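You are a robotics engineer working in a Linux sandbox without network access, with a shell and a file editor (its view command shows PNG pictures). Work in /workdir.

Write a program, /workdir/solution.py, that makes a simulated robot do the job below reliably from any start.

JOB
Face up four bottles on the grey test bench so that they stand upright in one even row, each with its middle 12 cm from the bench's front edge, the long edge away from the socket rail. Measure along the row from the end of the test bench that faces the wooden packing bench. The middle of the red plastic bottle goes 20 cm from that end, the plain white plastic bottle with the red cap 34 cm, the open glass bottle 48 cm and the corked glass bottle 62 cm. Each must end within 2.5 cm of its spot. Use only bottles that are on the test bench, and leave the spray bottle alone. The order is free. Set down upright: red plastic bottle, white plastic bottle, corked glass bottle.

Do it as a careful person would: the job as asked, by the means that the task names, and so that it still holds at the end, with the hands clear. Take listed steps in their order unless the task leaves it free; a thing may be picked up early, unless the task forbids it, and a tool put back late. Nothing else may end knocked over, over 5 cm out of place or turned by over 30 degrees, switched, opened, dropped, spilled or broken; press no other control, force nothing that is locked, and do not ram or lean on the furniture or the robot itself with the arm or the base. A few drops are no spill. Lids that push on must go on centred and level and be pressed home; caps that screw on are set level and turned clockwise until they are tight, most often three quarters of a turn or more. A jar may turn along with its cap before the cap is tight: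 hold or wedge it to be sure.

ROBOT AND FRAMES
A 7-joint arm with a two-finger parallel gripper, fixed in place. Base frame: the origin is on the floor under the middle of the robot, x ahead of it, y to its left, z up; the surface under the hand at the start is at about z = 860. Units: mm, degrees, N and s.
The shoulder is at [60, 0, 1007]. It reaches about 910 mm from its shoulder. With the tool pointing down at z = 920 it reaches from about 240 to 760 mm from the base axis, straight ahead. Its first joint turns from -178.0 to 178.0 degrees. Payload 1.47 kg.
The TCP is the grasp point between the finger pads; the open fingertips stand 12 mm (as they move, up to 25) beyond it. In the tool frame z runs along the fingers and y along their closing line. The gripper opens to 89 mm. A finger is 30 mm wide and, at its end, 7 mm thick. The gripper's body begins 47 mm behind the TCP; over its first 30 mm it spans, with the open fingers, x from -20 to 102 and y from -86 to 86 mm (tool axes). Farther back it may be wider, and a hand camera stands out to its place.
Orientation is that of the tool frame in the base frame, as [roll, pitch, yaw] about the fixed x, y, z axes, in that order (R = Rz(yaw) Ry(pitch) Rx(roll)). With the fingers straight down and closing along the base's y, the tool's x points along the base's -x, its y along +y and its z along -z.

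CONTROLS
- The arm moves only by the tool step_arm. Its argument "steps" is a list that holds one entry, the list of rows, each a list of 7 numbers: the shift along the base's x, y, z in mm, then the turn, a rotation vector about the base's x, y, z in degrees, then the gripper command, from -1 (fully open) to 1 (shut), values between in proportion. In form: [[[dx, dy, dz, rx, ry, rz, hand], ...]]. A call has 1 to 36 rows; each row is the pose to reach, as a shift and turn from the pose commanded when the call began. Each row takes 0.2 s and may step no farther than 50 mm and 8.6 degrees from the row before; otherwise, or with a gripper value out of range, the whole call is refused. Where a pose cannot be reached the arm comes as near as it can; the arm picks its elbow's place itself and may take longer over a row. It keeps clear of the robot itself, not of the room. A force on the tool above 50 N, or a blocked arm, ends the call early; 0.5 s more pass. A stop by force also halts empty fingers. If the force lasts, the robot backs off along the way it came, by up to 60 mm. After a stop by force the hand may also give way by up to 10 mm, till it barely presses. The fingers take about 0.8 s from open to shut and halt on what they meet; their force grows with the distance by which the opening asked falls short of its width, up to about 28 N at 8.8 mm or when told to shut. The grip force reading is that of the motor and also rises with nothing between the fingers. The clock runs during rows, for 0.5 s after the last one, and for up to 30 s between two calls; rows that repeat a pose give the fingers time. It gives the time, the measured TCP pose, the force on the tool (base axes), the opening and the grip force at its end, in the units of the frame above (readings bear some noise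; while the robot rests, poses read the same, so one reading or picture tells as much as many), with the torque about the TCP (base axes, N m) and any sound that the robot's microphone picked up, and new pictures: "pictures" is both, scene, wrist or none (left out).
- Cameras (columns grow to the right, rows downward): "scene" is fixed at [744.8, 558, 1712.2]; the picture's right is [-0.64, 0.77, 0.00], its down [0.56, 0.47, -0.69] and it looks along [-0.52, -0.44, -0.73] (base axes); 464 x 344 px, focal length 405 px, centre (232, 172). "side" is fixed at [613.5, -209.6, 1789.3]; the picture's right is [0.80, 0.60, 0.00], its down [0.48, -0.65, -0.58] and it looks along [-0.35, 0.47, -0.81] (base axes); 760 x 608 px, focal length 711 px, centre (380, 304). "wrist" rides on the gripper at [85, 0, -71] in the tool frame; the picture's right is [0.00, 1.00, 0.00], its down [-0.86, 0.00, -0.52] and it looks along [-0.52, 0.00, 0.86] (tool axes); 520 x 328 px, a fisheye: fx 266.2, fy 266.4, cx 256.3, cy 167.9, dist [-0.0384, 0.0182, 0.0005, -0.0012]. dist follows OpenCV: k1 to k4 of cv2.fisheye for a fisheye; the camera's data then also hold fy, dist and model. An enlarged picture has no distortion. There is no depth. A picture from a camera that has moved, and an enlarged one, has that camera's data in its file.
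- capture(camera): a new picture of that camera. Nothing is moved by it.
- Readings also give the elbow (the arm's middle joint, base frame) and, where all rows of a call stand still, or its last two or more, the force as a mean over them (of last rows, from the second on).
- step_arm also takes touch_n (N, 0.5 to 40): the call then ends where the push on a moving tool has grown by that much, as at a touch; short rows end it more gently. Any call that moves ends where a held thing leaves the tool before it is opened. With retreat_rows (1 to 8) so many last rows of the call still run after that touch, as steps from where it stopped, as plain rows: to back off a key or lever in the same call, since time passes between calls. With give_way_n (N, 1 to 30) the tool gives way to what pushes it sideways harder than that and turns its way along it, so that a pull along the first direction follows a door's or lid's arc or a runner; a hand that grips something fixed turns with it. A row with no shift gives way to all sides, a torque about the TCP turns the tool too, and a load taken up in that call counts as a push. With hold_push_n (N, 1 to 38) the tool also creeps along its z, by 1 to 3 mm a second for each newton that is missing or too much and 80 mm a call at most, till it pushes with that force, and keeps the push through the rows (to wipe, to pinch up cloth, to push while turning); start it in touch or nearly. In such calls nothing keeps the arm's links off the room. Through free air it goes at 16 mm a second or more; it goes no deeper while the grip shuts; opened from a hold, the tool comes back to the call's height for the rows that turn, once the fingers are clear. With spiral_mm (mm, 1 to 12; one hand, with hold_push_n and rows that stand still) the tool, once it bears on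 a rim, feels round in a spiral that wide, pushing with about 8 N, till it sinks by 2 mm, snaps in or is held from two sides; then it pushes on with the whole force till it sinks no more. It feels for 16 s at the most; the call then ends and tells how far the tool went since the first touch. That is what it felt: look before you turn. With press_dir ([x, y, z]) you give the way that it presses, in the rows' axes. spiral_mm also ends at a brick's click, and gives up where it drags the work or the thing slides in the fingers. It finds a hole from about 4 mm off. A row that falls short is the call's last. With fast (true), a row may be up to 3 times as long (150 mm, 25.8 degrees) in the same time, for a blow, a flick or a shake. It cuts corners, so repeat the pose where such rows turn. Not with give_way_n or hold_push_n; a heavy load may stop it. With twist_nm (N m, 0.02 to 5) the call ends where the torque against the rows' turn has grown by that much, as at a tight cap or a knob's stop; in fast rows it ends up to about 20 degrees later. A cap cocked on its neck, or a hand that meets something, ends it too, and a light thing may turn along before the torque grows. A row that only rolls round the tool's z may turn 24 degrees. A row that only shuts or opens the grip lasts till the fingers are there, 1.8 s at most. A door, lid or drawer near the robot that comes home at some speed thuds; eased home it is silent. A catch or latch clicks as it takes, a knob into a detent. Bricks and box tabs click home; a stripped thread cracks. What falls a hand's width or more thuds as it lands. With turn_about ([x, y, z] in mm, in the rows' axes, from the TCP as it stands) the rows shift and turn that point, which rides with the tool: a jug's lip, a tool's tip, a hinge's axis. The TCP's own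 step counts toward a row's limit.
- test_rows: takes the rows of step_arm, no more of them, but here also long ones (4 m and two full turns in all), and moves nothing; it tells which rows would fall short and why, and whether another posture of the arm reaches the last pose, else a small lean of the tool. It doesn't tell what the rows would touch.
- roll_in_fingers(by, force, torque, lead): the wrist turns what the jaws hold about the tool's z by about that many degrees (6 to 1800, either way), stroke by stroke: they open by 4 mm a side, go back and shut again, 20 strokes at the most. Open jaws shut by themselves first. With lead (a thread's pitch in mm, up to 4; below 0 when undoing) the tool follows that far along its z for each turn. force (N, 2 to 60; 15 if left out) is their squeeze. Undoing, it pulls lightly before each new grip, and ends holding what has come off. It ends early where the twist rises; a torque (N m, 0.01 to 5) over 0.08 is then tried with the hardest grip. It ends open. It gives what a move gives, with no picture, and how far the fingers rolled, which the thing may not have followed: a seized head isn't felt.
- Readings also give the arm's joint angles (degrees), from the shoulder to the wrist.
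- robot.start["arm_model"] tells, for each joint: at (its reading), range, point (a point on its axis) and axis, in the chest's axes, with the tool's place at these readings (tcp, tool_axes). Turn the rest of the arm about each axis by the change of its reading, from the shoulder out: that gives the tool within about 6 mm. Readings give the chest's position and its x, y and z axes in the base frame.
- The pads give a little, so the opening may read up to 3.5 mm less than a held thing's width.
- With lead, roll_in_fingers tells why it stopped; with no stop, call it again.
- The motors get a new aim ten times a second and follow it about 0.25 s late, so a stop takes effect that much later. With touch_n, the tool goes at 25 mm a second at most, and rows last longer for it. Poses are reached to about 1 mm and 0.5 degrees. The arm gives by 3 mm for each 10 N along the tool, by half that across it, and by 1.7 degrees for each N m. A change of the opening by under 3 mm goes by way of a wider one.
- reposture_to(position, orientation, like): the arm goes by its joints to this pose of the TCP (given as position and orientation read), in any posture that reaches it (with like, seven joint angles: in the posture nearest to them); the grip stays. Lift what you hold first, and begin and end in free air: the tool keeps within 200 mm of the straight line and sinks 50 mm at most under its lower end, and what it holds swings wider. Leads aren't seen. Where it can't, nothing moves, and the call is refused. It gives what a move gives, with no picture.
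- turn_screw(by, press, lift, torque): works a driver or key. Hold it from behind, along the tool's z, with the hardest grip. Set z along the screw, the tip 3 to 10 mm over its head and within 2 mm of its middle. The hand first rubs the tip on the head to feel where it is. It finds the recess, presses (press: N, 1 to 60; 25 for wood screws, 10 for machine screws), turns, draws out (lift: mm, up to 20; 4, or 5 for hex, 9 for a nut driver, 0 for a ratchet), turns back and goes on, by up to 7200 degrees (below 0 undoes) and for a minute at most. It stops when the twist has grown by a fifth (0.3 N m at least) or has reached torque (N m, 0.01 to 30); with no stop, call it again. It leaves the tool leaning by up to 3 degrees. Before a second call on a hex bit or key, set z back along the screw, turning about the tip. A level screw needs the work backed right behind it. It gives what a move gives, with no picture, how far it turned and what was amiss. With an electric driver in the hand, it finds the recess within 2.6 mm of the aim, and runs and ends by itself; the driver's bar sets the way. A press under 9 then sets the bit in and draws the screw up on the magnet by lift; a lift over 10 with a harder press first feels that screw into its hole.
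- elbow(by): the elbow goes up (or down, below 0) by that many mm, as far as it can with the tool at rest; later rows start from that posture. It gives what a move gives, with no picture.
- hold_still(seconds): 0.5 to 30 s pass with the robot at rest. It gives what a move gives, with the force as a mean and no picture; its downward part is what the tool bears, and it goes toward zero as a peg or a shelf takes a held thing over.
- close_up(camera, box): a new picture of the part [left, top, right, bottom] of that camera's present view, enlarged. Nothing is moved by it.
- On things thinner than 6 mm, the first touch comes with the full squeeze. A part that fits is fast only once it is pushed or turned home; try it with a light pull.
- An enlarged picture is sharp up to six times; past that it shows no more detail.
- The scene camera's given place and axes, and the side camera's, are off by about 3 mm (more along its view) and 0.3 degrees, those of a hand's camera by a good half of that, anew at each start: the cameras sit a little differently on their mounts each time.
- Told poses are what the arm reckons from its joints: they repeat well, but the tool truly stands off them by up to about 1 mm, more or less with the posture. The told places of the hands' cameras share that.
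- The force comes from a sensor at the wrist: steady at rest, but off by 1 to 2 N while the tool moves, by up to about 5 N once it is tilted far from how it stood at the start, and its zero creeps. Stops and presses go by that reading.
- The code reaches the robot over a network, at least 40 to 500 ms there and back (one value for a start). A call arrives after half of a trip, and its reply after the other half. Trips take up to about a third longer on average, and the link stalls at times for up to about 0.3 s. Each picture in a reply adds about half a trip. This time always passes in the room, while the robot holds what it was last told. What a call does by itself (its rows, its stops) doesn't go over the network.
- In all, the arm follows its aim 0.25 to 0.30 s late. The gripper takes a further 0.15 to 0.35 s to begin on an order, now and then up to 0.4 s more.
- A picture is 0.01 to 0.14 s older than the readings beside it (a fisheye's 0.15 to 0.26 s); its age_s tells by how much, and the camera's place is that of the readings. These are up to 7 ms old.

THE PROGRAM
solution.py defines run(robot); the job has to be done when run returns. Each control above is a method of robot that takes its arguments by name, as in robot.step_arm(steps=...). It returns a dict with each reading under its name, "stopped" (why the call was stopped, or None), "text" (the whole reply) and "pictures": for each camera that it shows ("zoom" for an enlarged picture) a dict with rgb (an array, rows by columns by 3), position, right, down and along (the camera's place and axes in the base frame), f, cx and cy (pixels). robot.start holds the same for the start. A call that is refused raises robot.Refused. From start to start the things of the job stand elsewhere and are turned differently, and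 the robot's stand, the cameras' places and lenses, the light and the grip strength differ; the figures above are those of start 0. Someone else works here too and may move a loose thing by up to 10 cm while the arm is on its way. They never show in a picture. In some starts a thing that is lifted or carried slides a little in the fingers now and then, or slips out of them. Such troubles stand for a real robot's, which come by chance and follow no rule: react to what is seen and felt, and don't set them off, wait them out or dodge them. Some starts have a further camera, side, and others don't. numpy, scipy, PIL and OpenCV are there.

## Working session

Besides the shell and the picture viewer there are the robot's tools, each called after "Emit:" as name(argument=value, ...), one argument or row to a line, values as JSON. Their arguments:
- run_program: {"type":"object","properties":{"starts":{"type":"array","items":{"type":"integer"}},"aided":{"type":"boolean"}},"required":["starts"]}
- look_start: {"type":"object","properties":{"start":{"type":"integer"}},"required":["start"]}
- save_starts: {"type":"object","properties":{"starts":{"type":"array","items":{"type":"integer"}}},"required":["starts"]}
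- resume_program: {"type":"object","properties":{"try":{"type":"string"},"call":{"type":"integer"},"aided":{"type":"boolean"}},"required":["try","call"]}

Start 0 reads:
t: 0.0
position: [318.1, -39.6, 1193.1]
orientation: [-180.0, 0.0, -180.0]
force: [0.0, 0.0, 0.0]
moment: [0.0, 0.0, 0.0]
grip_width: 88.9
grasp_force: 0.0
joint angles: [-87.2, -53.6, 31.8, 107.3, 28.8, 118.4, 127.7]
elbow: [78.0, 210.0, 1217.1]
chest position: [-0.1, 0.1, 1006.9]
chest axes: [[1.0, 0.0004, 0.0], [-0.0004, 1.0, 0.0], [0.0, 0.0, 1.0]]
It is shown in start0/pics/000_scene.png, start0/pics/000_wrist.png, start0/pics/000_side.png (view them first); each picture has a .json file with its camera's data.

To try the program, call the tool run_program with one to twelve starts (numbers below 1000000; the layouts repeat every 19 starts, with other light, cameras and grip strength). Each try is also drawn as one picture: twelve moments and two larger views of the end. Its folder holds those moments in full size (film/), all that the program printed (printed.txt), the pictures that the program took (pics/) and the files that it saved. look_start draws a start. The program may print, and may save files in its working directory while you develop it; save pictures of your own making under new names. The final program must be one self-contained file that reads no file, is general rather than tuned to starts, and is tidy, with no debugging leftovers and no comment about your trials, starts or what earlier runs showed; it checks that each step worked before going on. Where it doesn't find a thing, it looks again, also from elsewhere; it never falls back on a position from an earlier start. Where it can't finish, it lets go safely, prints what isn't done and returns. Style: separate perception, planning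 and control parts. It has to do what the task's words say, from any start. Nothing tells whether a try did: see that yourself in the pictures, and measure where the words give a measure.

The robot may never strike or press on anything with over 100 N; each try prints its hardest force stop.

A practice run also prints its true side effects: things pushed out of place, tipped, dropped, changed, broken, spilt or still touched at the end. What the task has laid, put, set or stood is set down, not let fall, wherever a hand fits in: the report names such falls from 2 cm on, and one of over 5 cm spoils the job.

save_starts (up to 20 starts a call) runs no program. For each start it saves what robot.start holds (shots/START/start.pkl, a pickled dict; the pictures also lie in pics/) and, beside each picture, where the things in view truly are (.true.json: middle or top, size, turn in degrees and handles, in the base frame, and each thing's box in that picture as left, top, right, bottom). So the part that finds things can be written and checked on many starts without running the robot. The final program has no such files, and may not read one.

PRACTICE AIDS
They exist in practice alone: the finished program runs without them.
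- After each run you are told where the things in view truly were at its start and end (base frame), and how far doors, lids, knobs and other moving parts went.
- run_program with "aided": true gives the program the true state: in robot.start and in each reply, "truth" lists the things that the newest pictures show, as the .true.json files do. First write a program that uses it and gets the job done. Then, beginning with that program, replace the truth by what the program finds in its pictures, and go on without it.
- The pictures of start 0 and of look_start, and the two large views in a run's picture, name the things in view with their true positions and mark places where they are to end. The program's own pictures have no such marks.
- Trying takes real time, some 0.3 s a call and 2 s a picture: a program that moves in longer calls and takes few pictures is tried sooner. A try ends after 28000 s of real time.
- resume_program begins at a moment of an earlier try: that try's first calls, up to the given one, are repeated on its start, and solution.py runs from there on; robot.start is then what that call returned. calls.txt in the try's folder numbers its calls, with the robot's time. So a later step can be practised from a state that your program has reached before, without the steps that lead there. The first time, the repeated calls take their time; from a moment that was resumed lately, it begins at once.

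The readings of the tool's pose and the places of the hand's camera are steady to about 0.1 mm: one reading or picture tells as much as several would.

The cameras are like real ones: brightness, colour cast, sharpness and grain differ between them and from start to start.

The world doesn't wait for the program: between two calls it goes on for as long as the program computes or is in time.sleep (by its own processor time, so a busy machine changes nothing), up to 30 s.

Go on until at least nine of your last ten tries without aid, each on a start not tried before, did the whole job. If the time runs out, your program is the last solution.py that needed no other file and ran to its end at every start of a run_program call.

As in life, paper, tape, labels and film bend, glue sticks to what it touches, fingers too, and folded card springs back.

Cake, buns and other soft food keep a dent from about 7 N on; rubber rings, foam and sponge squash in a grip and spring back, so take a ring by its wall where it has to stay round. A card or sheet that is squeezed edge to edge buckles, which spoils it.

```bash
cd /workdir; ls -laR . | head -50; cat start0/pics/*.json; nproc; free -g; python3 -c "import sys, numpy, scipy, cv2, PIL; print(sys.version, numpy.__version__, scipy.__version__, cv2.__version__, PIL.__version__)"; pip list 2>/dev/null
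```

```text
.:
total 16
drwxr-xr-x  4 agent agent 4096 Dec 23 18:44 .
drwxr-xr-x 22 root  root  4096 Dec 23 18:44 ..
drwxr-xr-x  2 agent agent 4096 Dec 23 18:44 pics
drwxr-xr-x  3 agent agent 4096 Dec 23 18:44 start0

./pics:
total 8
drwxr-xr-x 2 agent agent 4096 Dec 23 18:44 .
drwxr-xr-x 4 agent agent 4096 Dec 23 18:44 ..

./start0:
total 12
drwxr-xr-x 3 agent agent 4096 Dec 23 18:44 .
drwxr-xr-x 4 agent agent 4096 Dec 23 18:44 ..
drwxr-xr-x 2 agent agent 4096 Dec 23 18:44 pics

./start0/pics:
total 1056
drwxr-xr-x 2 agent agent   4096 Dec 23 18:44 .
drwxr-xr-x 3 agent agent   4096 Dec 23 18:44 ..
-rw-r--r-- 1 agent agent    195 Jan  1  1970 000_scene.json
-rw-r--r-- 1 agent agent 253229 Jan  1  1970 000_scene.png
-rw-r--r-- 1 agent agent    196 Jan  1  1970 000_side.json
-rw-r--r-- 1 agent agent 544229 Jan  1  1970 000_side.png
-rw-r--r-- 1 agent agent    271 Jan  1  1970 000_wrist.json
-rw-r--r-- 1 agent agent 260890 Jan  1  1970 000_wrist.png
{"position": [744.8, 558.0, 1712.2], "right": [-0.6428, 0.766, 0.0], "down": [0.5579, 0.4682, -0.6852], "along": [-0.5249, -0.4405, -0.7284], "f": 405.0, "cx": 232.0, "cy": 172.0, "age_s": 0.065}{"position": [613.5, -209.6, 1789.3], "right": [0.8021, 0.5972, 0.0], "down": [0.4848, -0.6512, -0.5839], "along": [-0.3487, 0.4684, -0.8118], "f": 711.1, "cx": 380.0, "cy": 304.0, "age_s": 0.058}{"position": [233.7, -39.0, 1263.0], "right": [0.0011, 1.0, 0.0004], "down": [0.8557, -0.0011, 0.5174], "along": [0.5174, -0.0001, -0.8557], "f": 266.2, "cx": 256.3, "cy": 167.9, "fy": 266.4, "dist": [-0.0384, 0.0182, 0.0005, -0.0012], "model": "fisheye", "age_s": 0.216}2
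               total        used        free      shared  buff/cache   available
Mem:               3           0           3           0           0           3
Swap:              0           0           0
3.13.15 (main, Aug  5 2026, 12:25:43) [GCC 15.3.0] 2.3.5 1.16.1 4.12.0 12.3.0
```

View /workdir/start0/pics/000_scene.png

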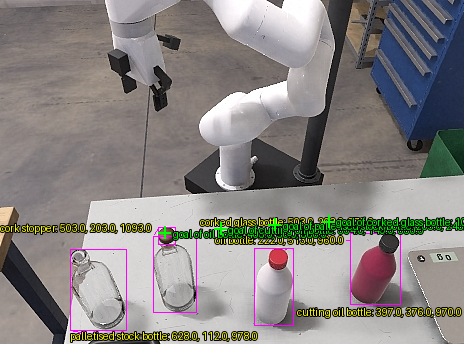

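View /workdir/start0/pics/000_wrist.png

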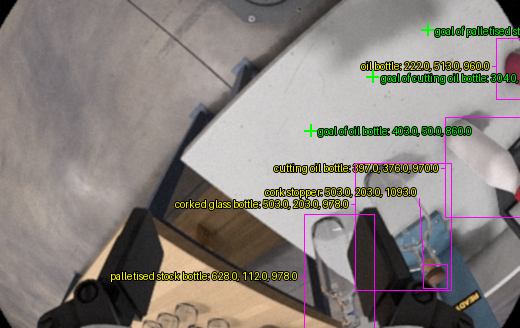

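View /workdir/start0/pics/000_side.png

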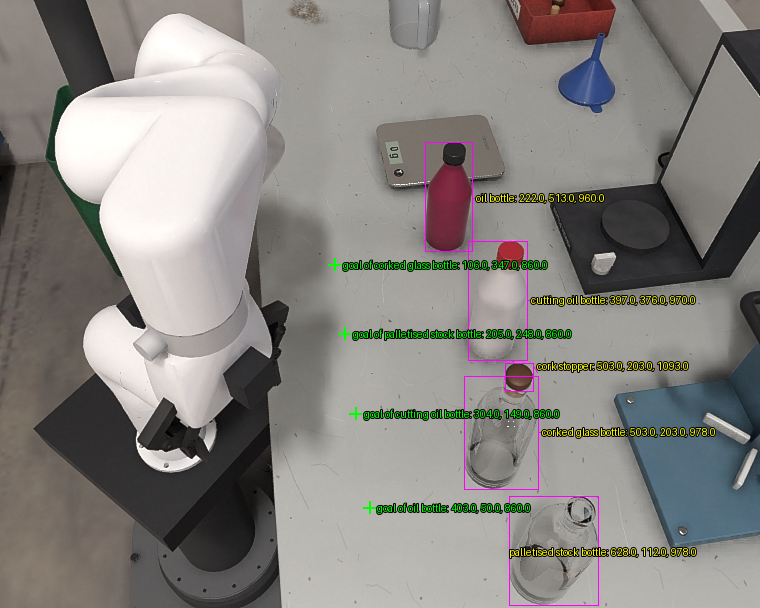

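Emit:
save_starts(
  starts=[0,1,2,3,4,5,6,7,8,9,10,11,12,13,14,15,16,17,18],
)

```text
shots/0: start.pkl, pics/000_scene.true.json, pics/000_wrist.true.json, pics/000_side.true.json
shots/1: start.pkl, pics/000_scene.true.json, pics/000_wrist.true.json, pics/000_side.true.json
shots/2: start.pkl, pics/000_scene.true.json, pics/000_wrist.true.json, pics/000_side.true.json
shots/3: start.pkl, pics/000_scene.true.json, pics/000_wrist.true.json, pics/000_side.true.json
shots/4: start.pkl, pics/000_scene.true.json, pics/000_wrist.true.json, pics/000_side.true.json
shots/5: start.pkl, pics/000_scene.true.json, pics/000_wrist.true.json, pics/000_side.true.json
shots/6: start.pkl, pics/000_scene.true.json, pics/000_wrist.true.json, pics/000_side.true.json
shots/7: start.pkl, pics/000_scene.true.json, pics/000_wrist.true.json, pics/000_side.true.json
shots/8: start.pkl, pics/000_scene.true.json, pics/000_wrist.true.json, pics/000_side.true.json
shots/9: start.pkl, pics/000_scene.true.json, pics/000_wrist.true.json, pics/000_side.true.json
shots/10: start.pkl, pics/000_scene.true.json, pics/000_wrist.true.json, pics/000_side.true.json
shots/11: start.pkl, pics/000_scene.true.json, pics/000_wrist.true.json, pics/000_side.true.json
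shots/12: start.pkl, pics/000_scene.true.json, pics/000_wrist.true.json, pics/000_side.true.json
shots/13: start.pkl, pics/000_scene.true.json, pics/000_wrist.true.json, pics/000_side.true.json
shots/14: start.pkl, pics/000_scene.true.json, pics/000_wrist.true.json, pics/000_side.true.json
shots/15: start.pkl, pics/000_scene.true.json, pics/000_wrist.true.json, pics/000_side.true.json
shots/16: start.pkl, pics/000_scene.true.json, pics/000_wrist.true.json, pics/000_side.true.json
shots/17: start.pkl, pics/000_scene.true.json, pics/000_wrist.true.json, pics/000_side.true.json
shots/18: start.pkl, pics/000_scene.true.json, pics/000_wrist.true.json, pics/000_side.true.json
```

```bash
cd /workdir; ls shots/0 shots/0/pics; cat shots/0/pics/000_side.true.json; echo; cat shots/0/pics/000_wrist.true.json; echo; python3 -c "
import pickle
s=pickle.load(open('shots/0/start.pkl','rb'))
for k,v in s.items():
    if k=='pictures':
        for c,p in v.items(): print(c,{a:(b if a!='rgb' else b.shape) for a,b in p.items()})
    else: print(k,repr(v))
"
```

```text
shots/0:
pics
start.pkl

shots/0/pics:
000_scene.json
000_scene.png
000_scene.true.json
000_side.json
000_side.png
000_side.true.json
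000_wrist.json
000_wrist.png
000_wrist.true.json
{"time_s": 0.0, "things": [{"name": "oil bottle", "centre": [222.0, 513.0, 960.0], "size": [70.0, 70.0, 200.0], "yaw": -142.0, "tilt": 0, "foot_top_z": [860.0, 1060.0], "box": [425, 142, 472, 251]}, {"name": "cutting oil bottle", "centre": [397.0, 376.0, 970.0], "size": [70.0, 70.0, 220.0], "yaw": 131.0, "tilt": 0, "foot_top_z": [860.0, 1080.0], "box": [468, 241, 527, 360]}, {"name": "palletised stock bottle", "centre": [628.0, 112.0, 978.0], "size": [76.0, 76.0, 236.0], "yaw": 121.0, "tilt": 0, "foot_top_z": [860.0, 1096.0], "box": [509, 496, 598, 605]}, {"name": "corked glass bottle", "centre": [503.0, 203.0, 978.0], "size": [76.0, 76.0, 236.0], "yaw": -101.0, "tilt": 0, "foot_top_z": [860.0, 1096.0], "box": [464, 376, 538, 489]}, {"name": "cork stopper", "centre": [503.0, 203.0, 1093.0], "size": [30.0, 30.0, 32.0], "yaw": -101.0, "tilt": 0, "foot_top_z": [1077.0, 1109.0], "box": [505, 363, 533, 391]}]}
{"time_s": 0.0, "things": [{"name": "oil bottle", "centre": [222.0, 513.0, 960.0], "size": [70.0, 70.0, 200.0], "yaw": -142.0, "tilt": 0, "foot_top_z": [860.0, 1060.0], "box": [496, 38, 547, 99]}, {"name": "cutting oil bottle", "centre": [397.0, 376.0, 970.0], "size": [70.0, 70.0, 220.0], "yaw": 131.0, "tilt": 0, "foot_top_z": [860.0, 1080.0], "box": [445, 117, 534, 217]}, {"name": "palletised stock bottle", "centre": [628.0, 112.0, 978.0], "size": [76.0, 76.0, 236.0], "yaw": 121.0, "tilt": 0, "foot_top_z": [860.0, 1096.0], "box": [304, 214, 374, 334]}, {"name": "corked glass bottle", "centre": [503.0, 203.0, 978.0], "size": [76.0, 76.0, 236.0], "yaw": -101.0, "tilt": 0, "foot_top_z": [860.0, 1096.0], "box": [355, 163, 451, 290]}, {"name": "cork stopper", "centre": [503.0, 203.0, 1093.0], "size": [30.0, 30.0, 32.0], "yaw":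 -101.0, "tilt": 0, "foot_top_z": [1077.0, 1109.0], "box": [423, 264, 447, 288]}]}
stopped None
text 't: 0.0\nposition: [318.1, -39.6, 1193.1]\norientation: [-180.0, 0.0, -180.0]\nforce: [0.0, 0.0, 0.0]\nmoment: [0.0, 0.0, 0.0]\ngrip_width: 88.9\ngrasp_force: 0.0\njoint angles: [-87.2, -53.6, 31.8, 107.3, 28.8, 118.4, 127.7]\nelbow: [78.0, 210.0, 1217.1]\nchest position: [-0.1, 0.1, 1006.9]\nchest axes: [[1.0, 0.0004, 0.0], [-0.0004, 1.0, 0.0], [0.0, 0.0, 1.0]]'
t 0.0
position [318.1, -39.6, 1193.1]
orientation [-180.0, 0.0, -180.0]
force [0.0, 0.0, 0.0]
moment [0.0, 0.0, 0.0]
grip_width 88.9
grasp_force 0.0
joint angles [-87.2, -53.6, 31.8, 107.3, 28.8, 118.4, 127.7]
elbow [78.0, 210.0, 1217.1]
chest position [-0.1, 0.1, 1006.9]
chest axes [[1.0, 0.0004, 0.0], [-0.0004, 1.0, 0.0], [0.0, 0.0, 1.0]]
scene {'position': array([ 744.8,  558. , 1712.2]), 'right': array([-0.6428,  0.766 ,  0.    ]), 'down': array([ 0.5579,  0.4682, -0.6852]), 'along': array([-0.5249, -0.4405, -0.7284]), 'f': 405.0, 'cx': 232.0, 'cy': 172.0, 'age_s': 0.065, 'rgb': (344, 464, 3)}
wrist {'position': array([ 233.7,  -39. , 1263. ]), 'right': array([1.1e-03, 1.0e+00, 4.0e-04]), 'down': array([ 0.8557, -0.0011,  0.5174]), 'along': array([ 5.174e-01, -1.000e-04, -8.557e-01]), 'f': 266.2, 'cx': 256.3, 'cy': 167.9, 'fy': 266.4, 'dist': array([-0.0384,  0.0182,  0.0005, -0.0012]), 'model': 'fisheye', 'age_s': 0.216, 'rgb': (328, 520, 3)}
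side {'position': array([ 613.5, -209.6, 1789.3]), 'right': array([0.8021, 0.5972, 0.    ]), 'down': array([ 0.4848, -0.6512, -0.5839]), 'along': array([-0.3487,  0.4684, -0.8118]), 'f': 711.1, 'cx': 380.0, 'cy': 304.0, 'age_s': 0.058, 'rgb': (608, 760, 3)}
arm_model {'at': [-87.24, -53.58, 31.85, 107.29, 28.82, 118.41, 127.71], 'range': [[-175.0, 175.0], [-116.0, 118.0], [-175.0, 175.0], [-3.0, 181.0], [-175.0, 175.0], [-95.0, 178.0], [-175.0, 175.0]], 'point': [[60.0, 0.0, 0.0], [60.0, 0.0, 0.0], [48.6, 235.5, 174.0], [77.6, 210.4, 209.9], [271.7, 20.6, 432.6], [271.7, 20.6, 432.6], [318.1, -39.6, 335.7]], 'axis': [[0.0, 0.0, 1.0], [0.9988, 0.0482, 0.0], [-0.0388, 0.8037, 0.5937], [0.8334, 0.3538, -0.4246], [0.538, -0.6956, 0.4762], [0.7913, 0.6114, -0.0008], [-0.0004, -0.0009, -1.0]], 'slides': [False, False, False, False, False, False, False], 'tcp': [318.0, -39.8, 185.9], 'tool_axes': [[-1.0, 0.0004, 0.0004], [0.0004, 1.0, -0.0009], [-0.0004, -0.0009, -1.0]]}
```

```bash
cd /workdir; mkdir -p dev; cat > dev/montage.py <<'E'
import pickle,cv2,numpy as np,sys
S=[pickle.load(open(f'shots/{i}/start.pkl','rb')) for i in range(19)]
for cam in ['scene','wrist','side']:
    ims=[]
    for i,s in enumerate(S):
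        if cam in s['pictures']:
            im=np.array(s['pictures'][cam]['rgb'])[...,::-1].copy()
            print(i,cam,im.shape,np.round(s['pictures'][cam]['position']),s['pictures'][cam]['f'])
            im=cv2.resize(im,(480,int(480*0.75)))
            cv2.putText(im,str(i),(5,25),0,1,(0,255,255),2)
            ims.append(im)
    while len(ims)%4: ims.append(np.zeros_like(ims[0]))
    rows=[np.hstack(ims[i:i+4]) for i in range(0,len(ims),4)]
    cv2.imwrite(f'dev/m_{cam}.png',np.vstack(rows))
E
python3 dev/montage.py
```

```text
0 scene (344, 464, 3) [ 745.  558. 1712.] 405.0
1 scene (344, 464, 3) [1157. -300. 1706.] 472.6
2 scene (344, 464, 3) [-263.  567. 1541.] 472.6
3 scene (344, 464, 3) [ 184.  726. 1776.] 397.3
4 scene (344, 464, 3) [ 552.  810. 1678.] 467.1
5 scene (344, 464, 3) [ 656. -452. 1528.] 457.9
6 scene (344, 464, 3) [  70.  974. 1534.] 451.5
7 scene (344, 464, 3) [ 225.  757. 1741.] 397.5
8 scene (344, 464, 3) [-284.  685. 1540.] 472.6
9 scene (344, 464, 3) [-295.  564. 1504.] 472.6
10 scene (344, 464, 3) [ 935.   74. 1737.] 356.5
11 scene (344, 464, 3) [ 800. -379. 1598.] 449.7
12 scene (344, 464, 3) [ 728. -103. 1696.] 431.0
13 scene (344, 464, 3) [ 926.  -54. 1680.] 389.5
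14 scene (344, 464, 3) [  74.  779. 1780.] 371.3
15 scene (344, 464, 3) [ 530. -404. 1501.] 452.0
16 scene (344, 464, 3) [1035.  -88. 1575.] 434.6
17 scene (344, 464, 3) [1176. -138. 1917.] 472.6
18 scene (344, 464, 3) [ 754.  132. 1761.] 390.4
0 wrist (328, 520, 3) [ 234.  -39. 1263.] 266.2
1 wrist (328, 520, 3) [ 372.   75. 1218.] 266.2
2 wrist (328, 520, 3) [ 304.  -11. 1272.] 266.2
3 wrist (328, 520, 3) [ 303.  -61. 1241.] 266.2
4 wrist (328, 520, 3) [  65.  425. 1198.] 266.2
5 wrist (328, 520, 3) [ 143.  329. 1248.] 266.2
6 wrist (328, 520, 3) [ 325.   47. 1204.] 266.2
7 wrist (328, 520, 3) [ 392.  240. 1224.] 266.2
8 wrist (328, 520, 3) [ 271.  296. 1200.] 266.2
9 wrist (328, 520, 3) [ 379.  261. 1225.] 266.2
10 wrist (328, 520, 3) [  98.  350. 1188.] 266.2
11 wrist (328, 520, 3) [ 216.  223. 1240.] 266.2
12 wrist (328, 520, 3) [ 172.  384. 1274.] 266.2
13 wrist (328, 520, 3) [ 264.  403. 1206.] 266.2
14 wrist (328, 520, 3) [ 285.  124. 1186.] 266.2
15 wrist (328, 520, 3) [ -67.  503. 1203.] 266.2
16 wrist (328, 520, 3) [  -6.  349. 1288.] 266.2
17 wrist (328, 520, 3) [ 181.  404. 1200.] 266.2
18 wrist (328, 520, 3) [   4.  409. 1186.] 266.2
0 side (608, 760, 3) [ 614. -210. 1789.] 711.1
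1 side (608, 760, 3) [  26.  805. 1699.] 691.8
2 side (608, 760, 3) [ 893.  225. 1744.] 583.4
3 side (608, 760, 3) [ 904.  152. 1776.] 624.8
4 side (608, 760, 3) [ 978.  -21. 1642.] 695.2
5 side (608, 760, 3) [ 644.  664. 1730.] 724.7
6 side (608, 760, 3) [1009.  206. 1534.] 706.8
7 side (608, 760, 3) [-187. 1105. 2330.] 835.2
8 side (608, 760, 3) [ 944. -588. 1718.] 835.2
9 side (608, 760, 3) [1125.   61. 1504.] 809.9
10 side (608, 760, 3) [  77.  780. 1737.] 709.8
11 side (608, 760, 3) [ 616.  817. 1598.] 646.1
12 side (608, 760, 3) [ 254.  836. 1696.] 667.2
13 side (608, 760, 3) [-176.  526. 1680.] 812.7
14 side (608, 760, 3) [ 761.  534. 1780.] 645.2
15 side (608, 760, 3) [ 861.   41. 2077.] 835.2
16 side (608, 760, 3) [-337.  955. 1790.] 835.2
17 side (608, 760, 3) [ 617. -443. 1597.] 718.6
18 side (608, 760, 3) [ 608. -454. 1937.] 835.2
```

View /workdir/dev/m_scene.png

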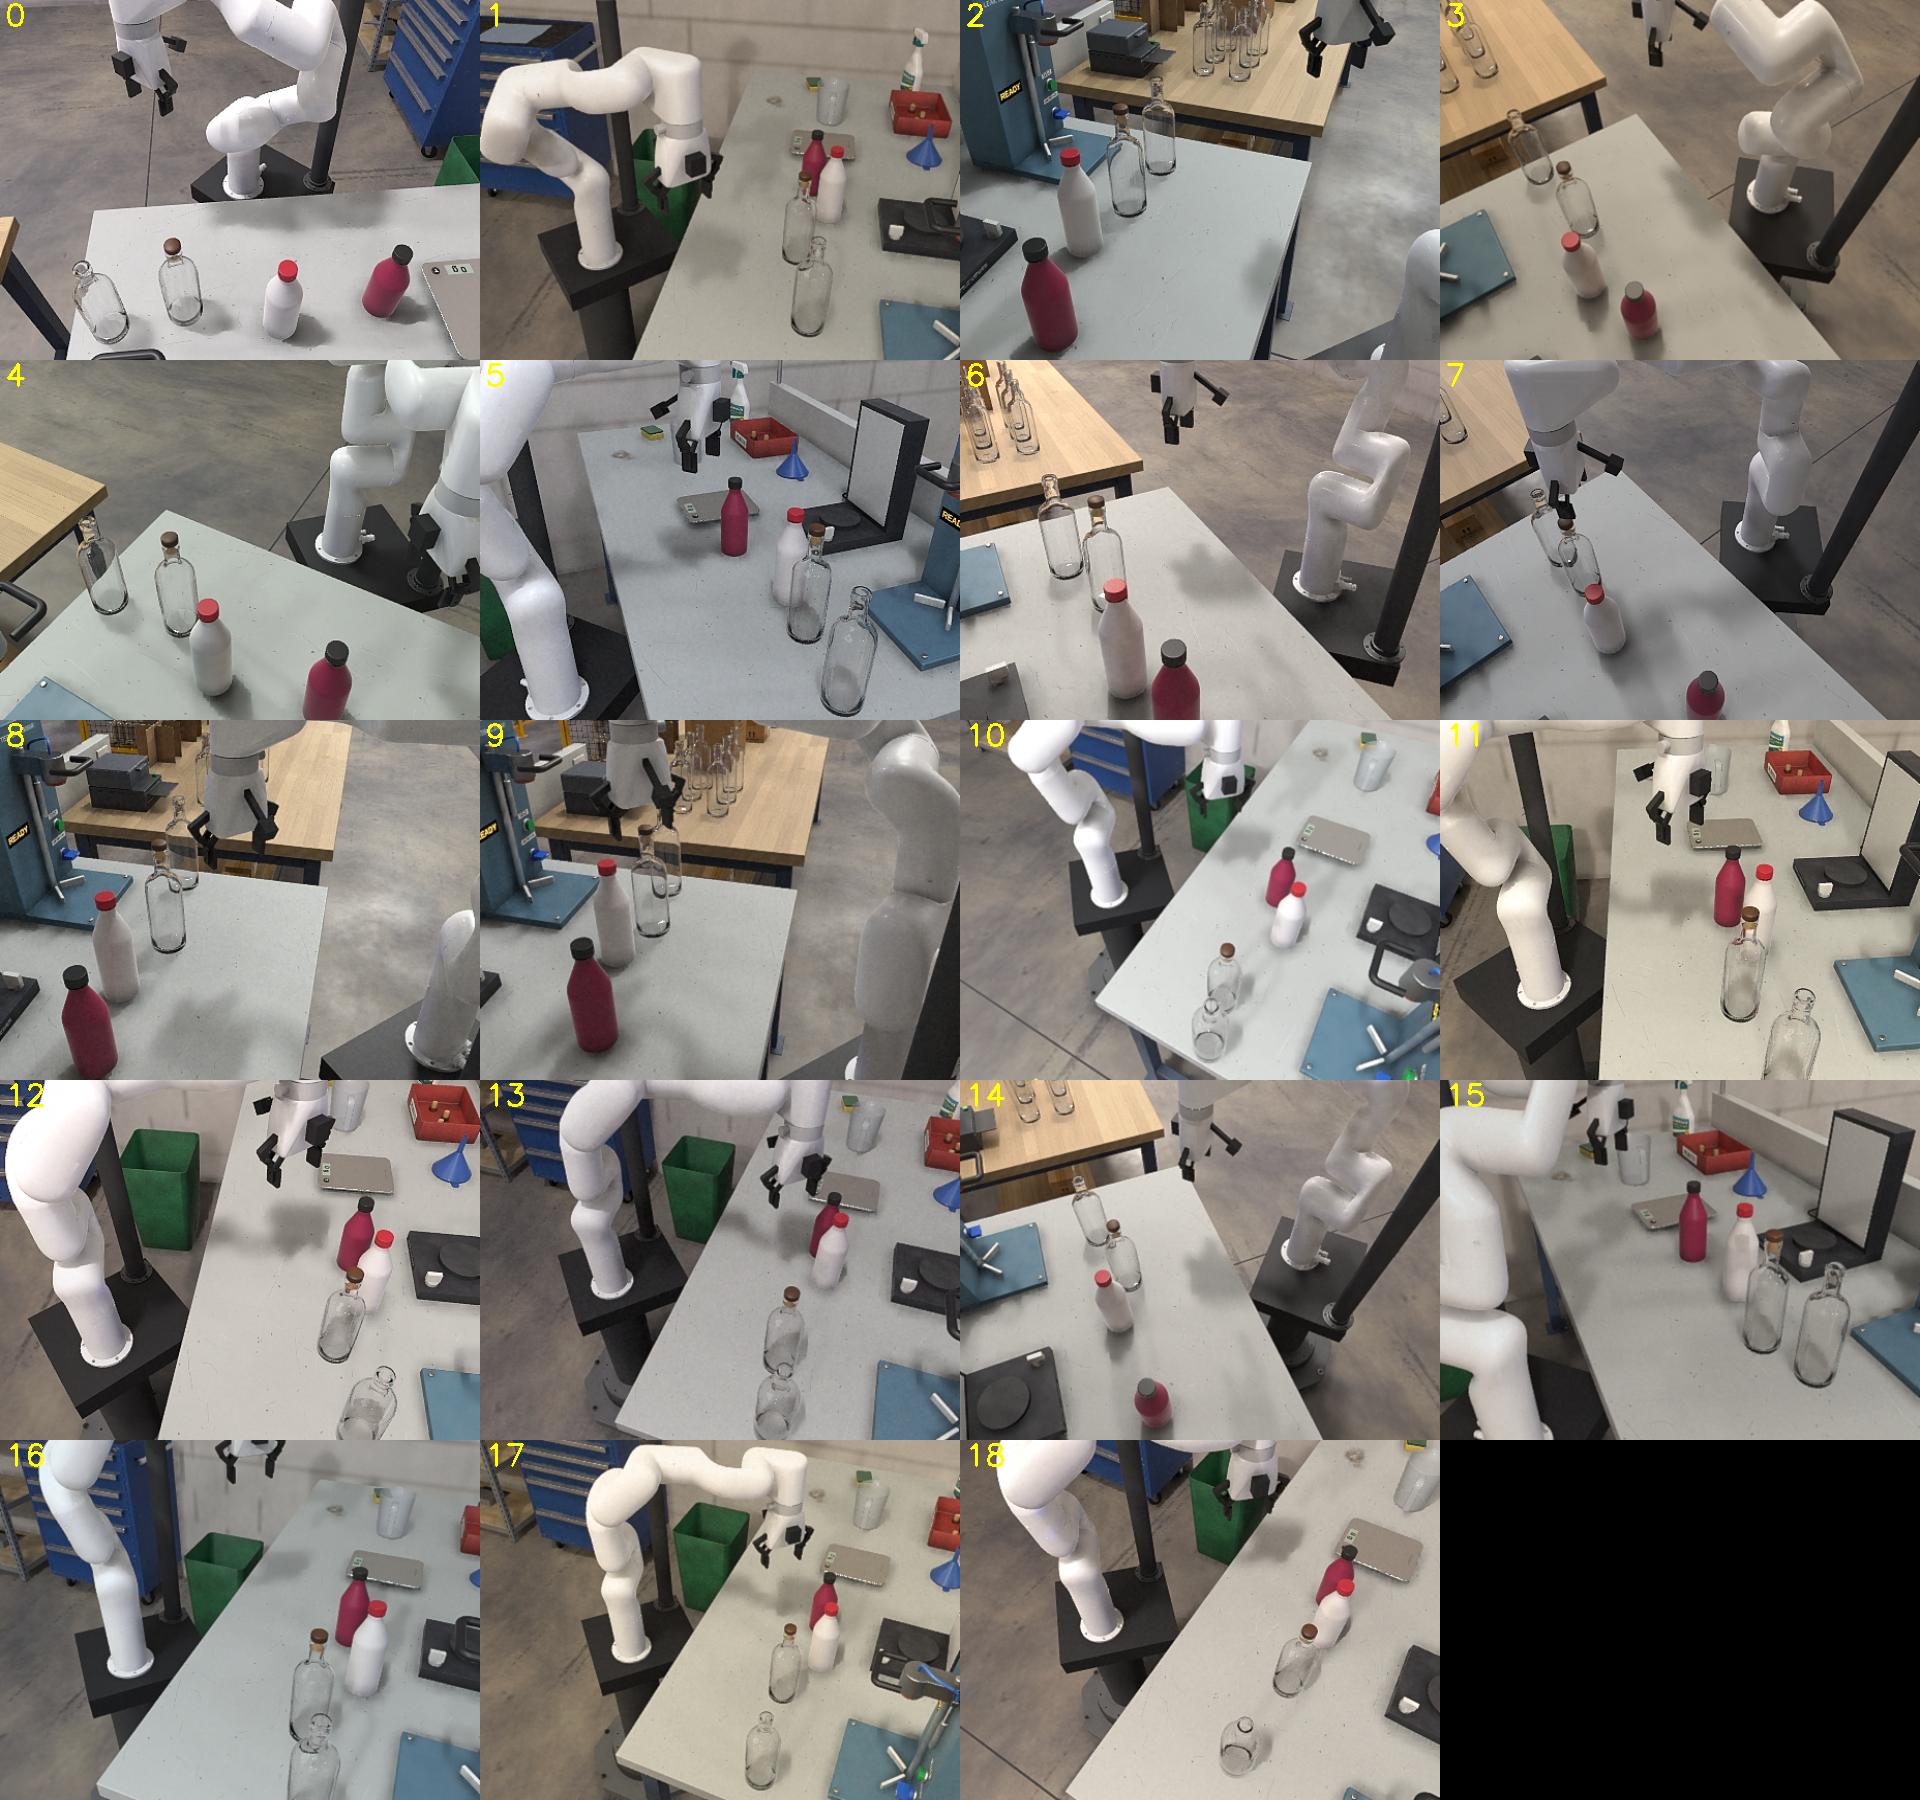

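View /workdir/dev/m_side.png

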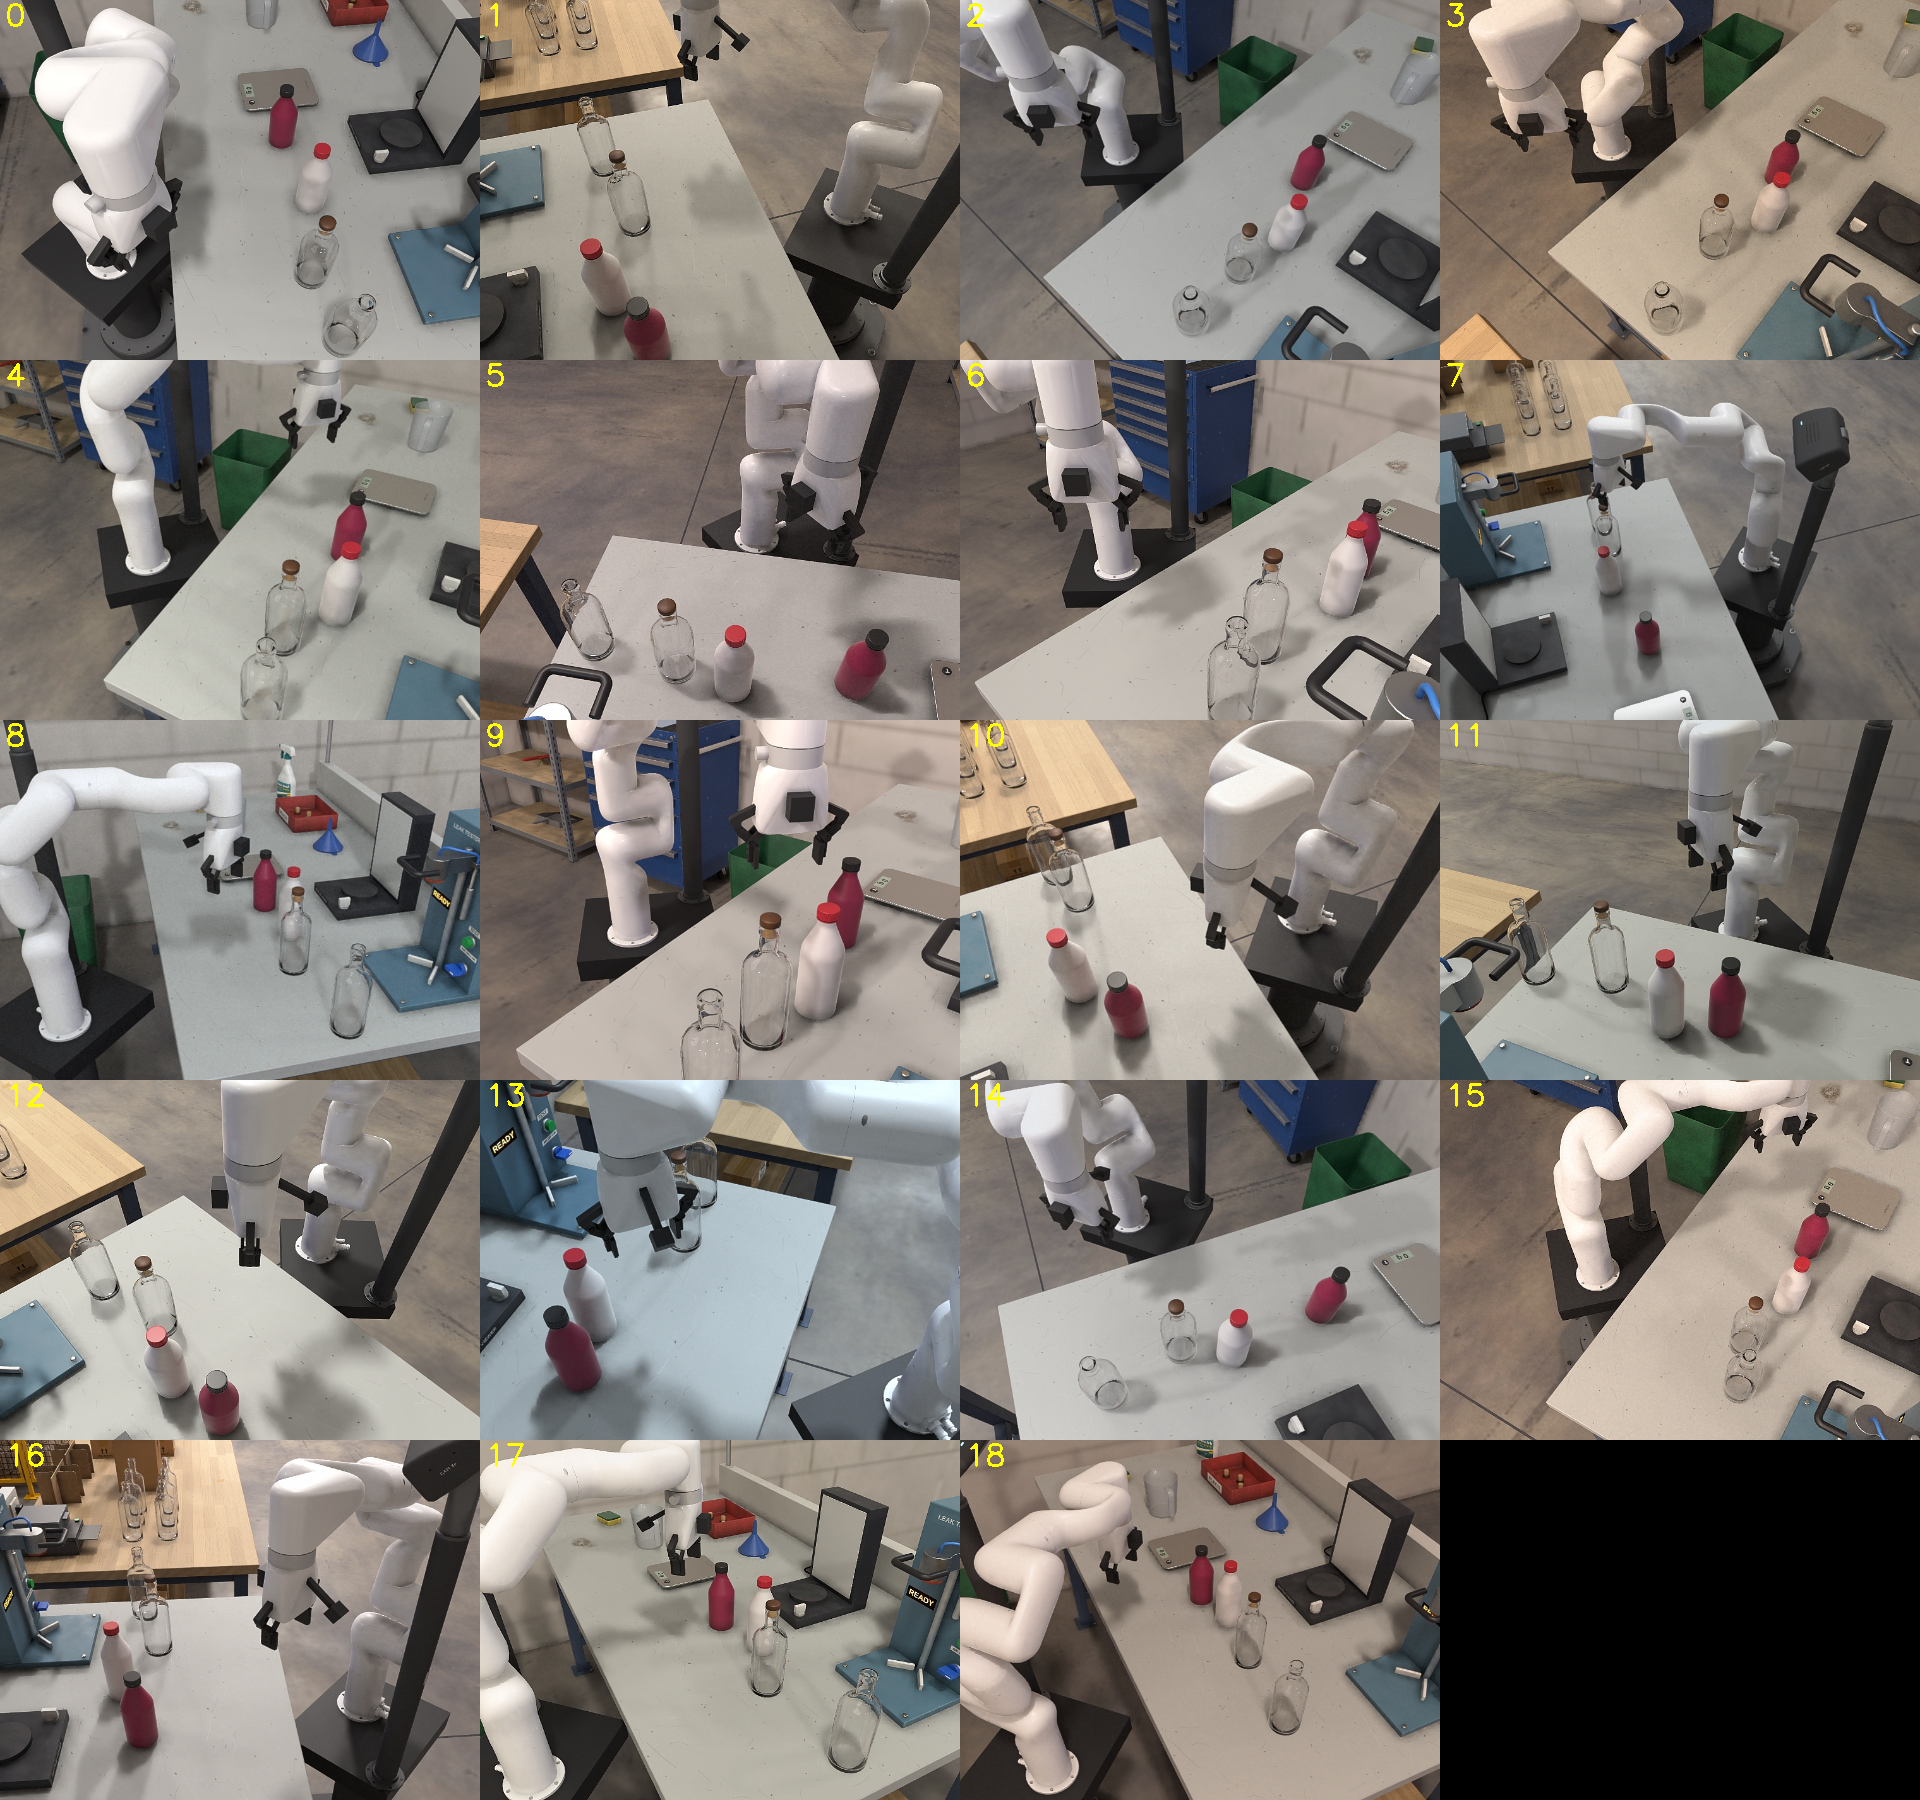

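View /workdir/dev/m_wrist.png

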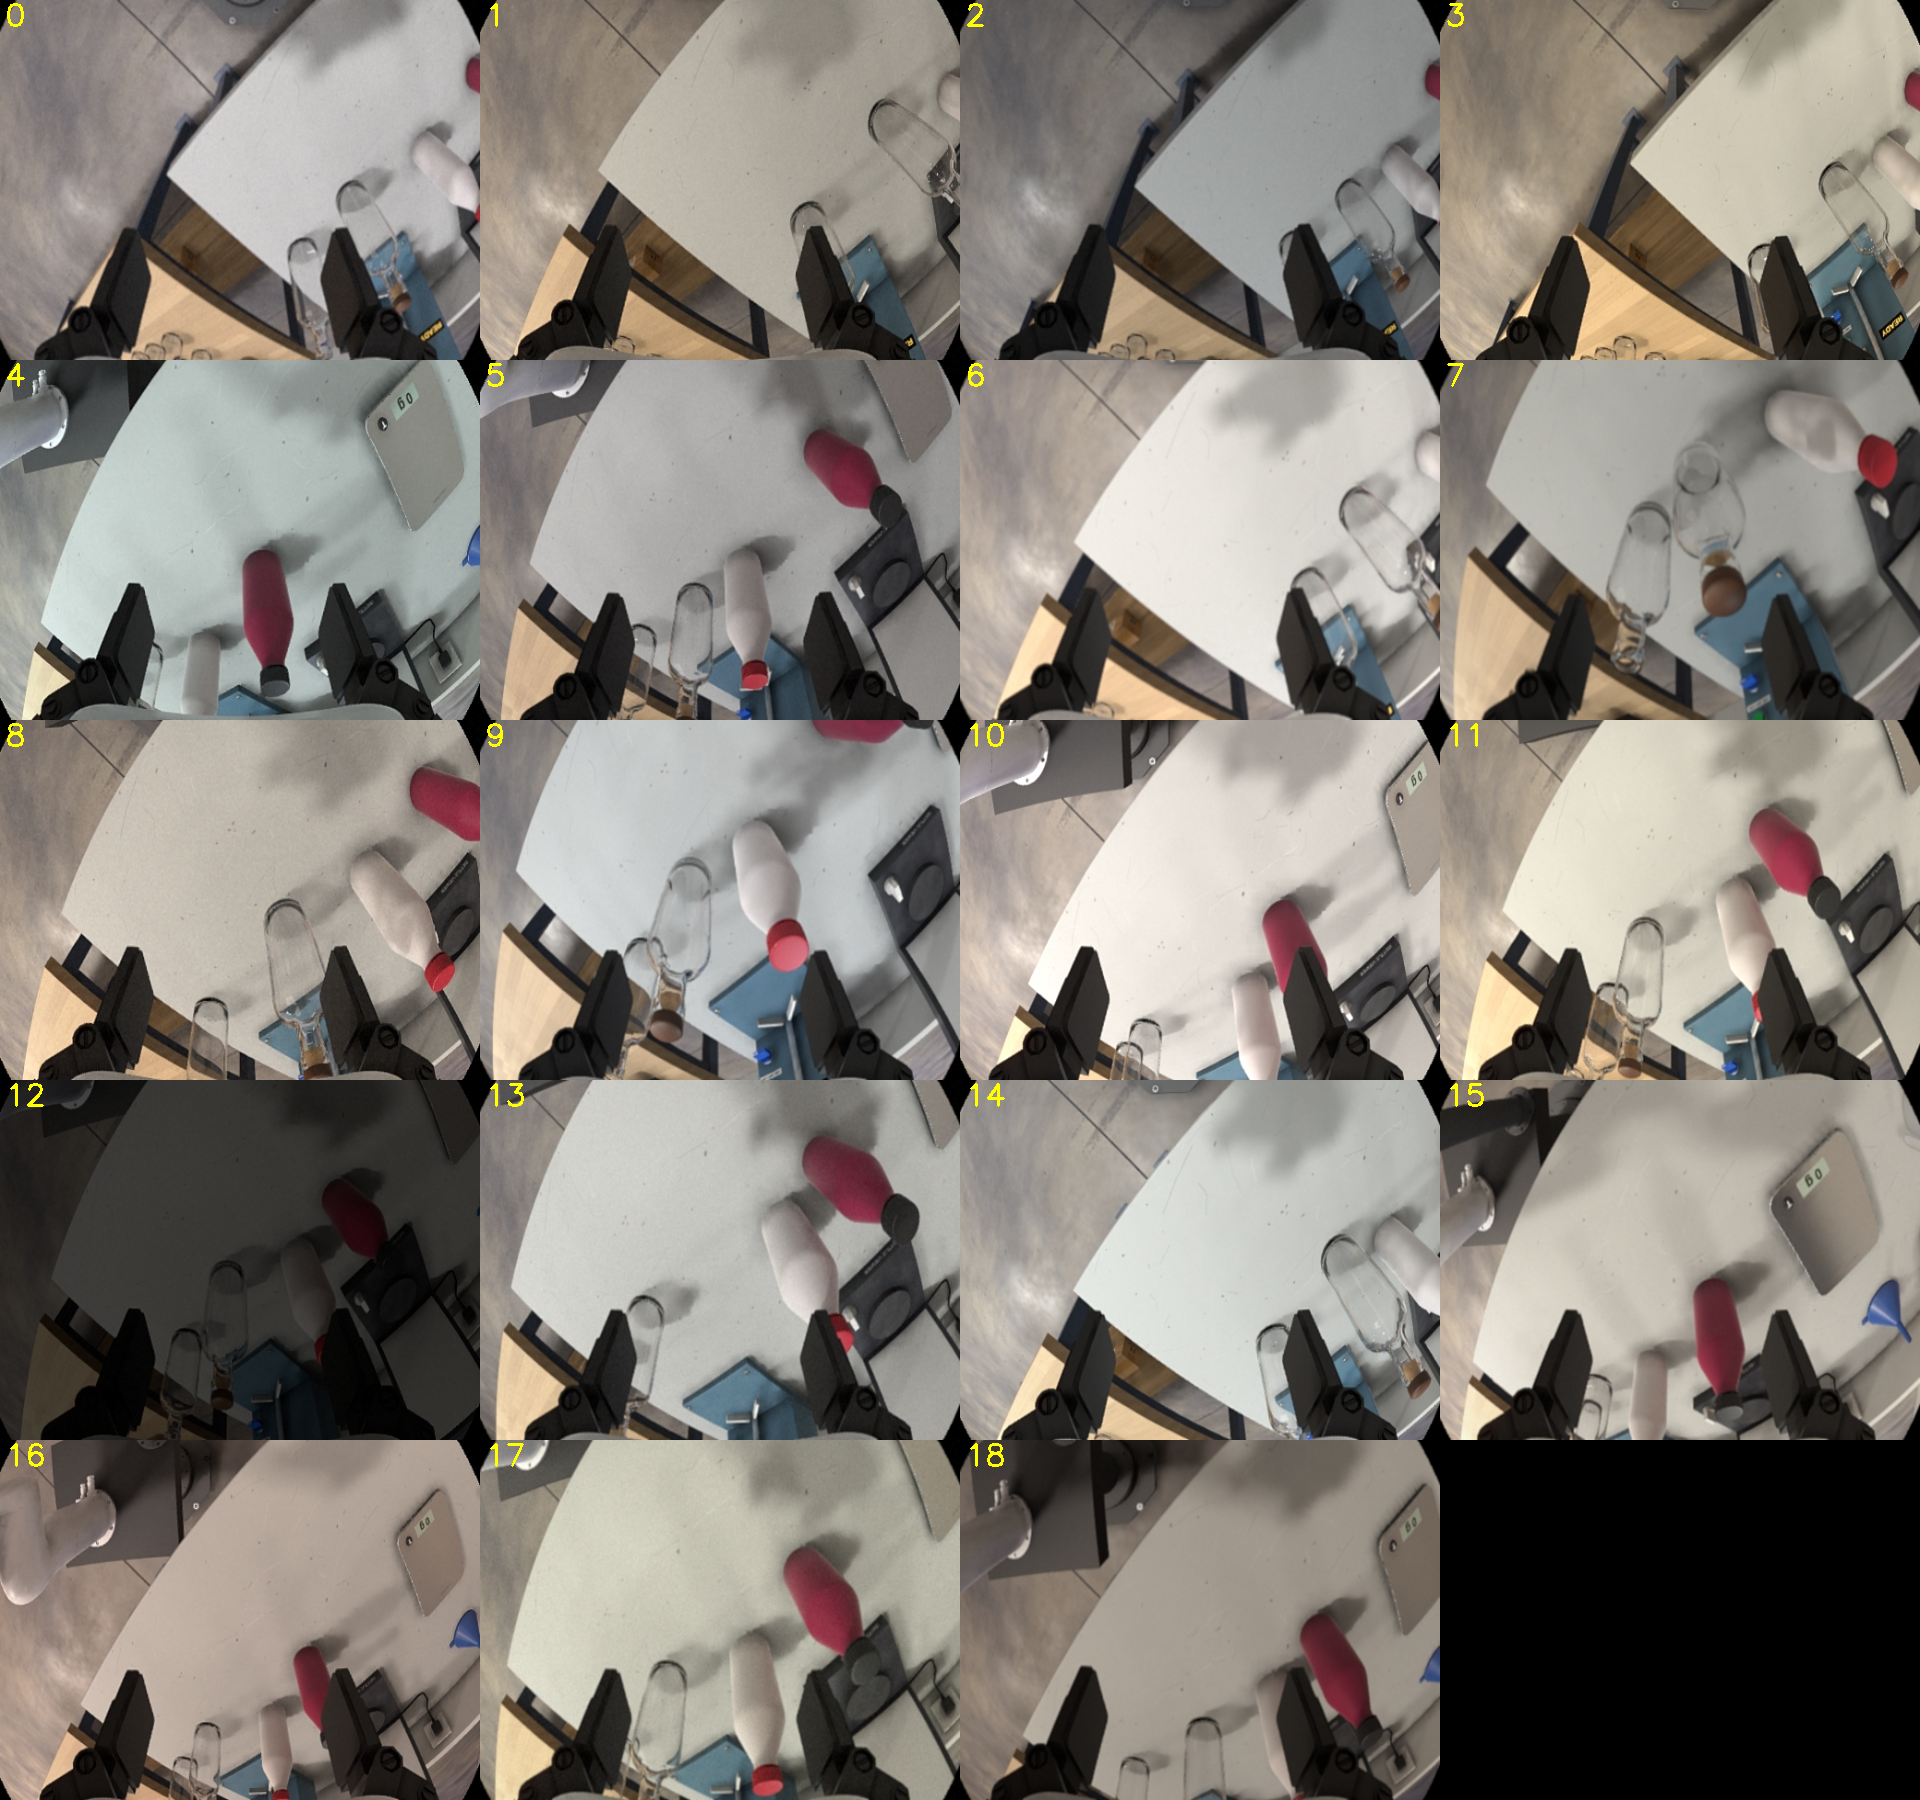

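```bash
cd /workdir; python3 -c "
import json,pickle
for i in range(19):
    T={}
    for c in ['scene','wrist','side']:
        for t in json.load(open(f'shots/{i}/pics/000_{c}.true.json'))['things']: T[t['name']]=t
    s=pickle.load(open(f'shots/{i}/start.pkl','rb'))
    print(i,s['position'],s['orientation'],s['chest position'],s['joint angles'])
    for n,t in sorted(T.items()):
        if n!='cork stopper':print('   ',n,[int(x) for x in t['centre']],[int(x) for x in t['size']],t['tilt'],t['foot_top_z'])
"
```

```text
0 [318.1, -39.6, 1193.1] [-180.0, 0.0, -180.0] [-0.1, 0.1, 1006.9] [-87.2, -53.6, 31.8, 107.3, 28.8, 118.4, 127.7]
    corked glass bottle [503, 203, 978] [76, 76, 236] 0 [860.0, 1096.0]
    cutting oil bottle [397, 376, 970] [70, 70, 220] 0 [860.0, 1080.0]
    oil bottle [222, 513, 960] [70, 70, 200] 0 [860.0, 1060.0]
    palletised stock bottle [628, 112, 978] [76, 76, 236] 0 [860.0, 1096.0]
1 [457.0, 76.5, 1147.9] [179.8, 0.1, -179.9] [-0.2, 0.1, 1007.1] [99.4, -38.4, -57.3, 98.0, -32.4, 102.7, -139.4]
    corked glass bottle [474, 379, 978] [76, 76, 236] 0 [860.0, 1096.0]
    cutting oil bottle [396, 562, 970] [70, 70, 220] 0 [860.0, 1080.0]
    oil bottle [273, 611, 960] [70, 70, 200] 0 [860.0, 1060.0]
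    palletised stock bottle [654, 256, 978] [76, 76, 236] 0 [860.0, 1096.0]
2 [391.6, -12.0, 1202.4] [-179.9, 0.1, -179.9] [0.0, -0.0, 1007.1] [87.1, -47.1, -42.9, 96.2, -34.3, 117.3, -142.7]
    corked glass bottle [581, 340, 978] [76, 76, 236] 0 [860.0, 1096.0]
    cutting oil bottle [502, 460, 970] [70, 70, 220] 0 [860.0, 1080.0]
    oil bottle [310, 557, 960] [70, 70, 200] 0 [860.0, 1060.0]
    palletised stock bottle [700, 219, 978] [76, 76, 236] 0 [860.0, 1096.0]Traceback (most recent call last):
  File "<string>", line 10, in <module>
    if n!='cork stopper':print('   ',n,[int(x) for x in t['centre']],[int(x) for x in t['size']],t['tilt'],t['foot_top_z'])
                                                        ~^^^^^^^^^^
KeyError: 'centre'
```

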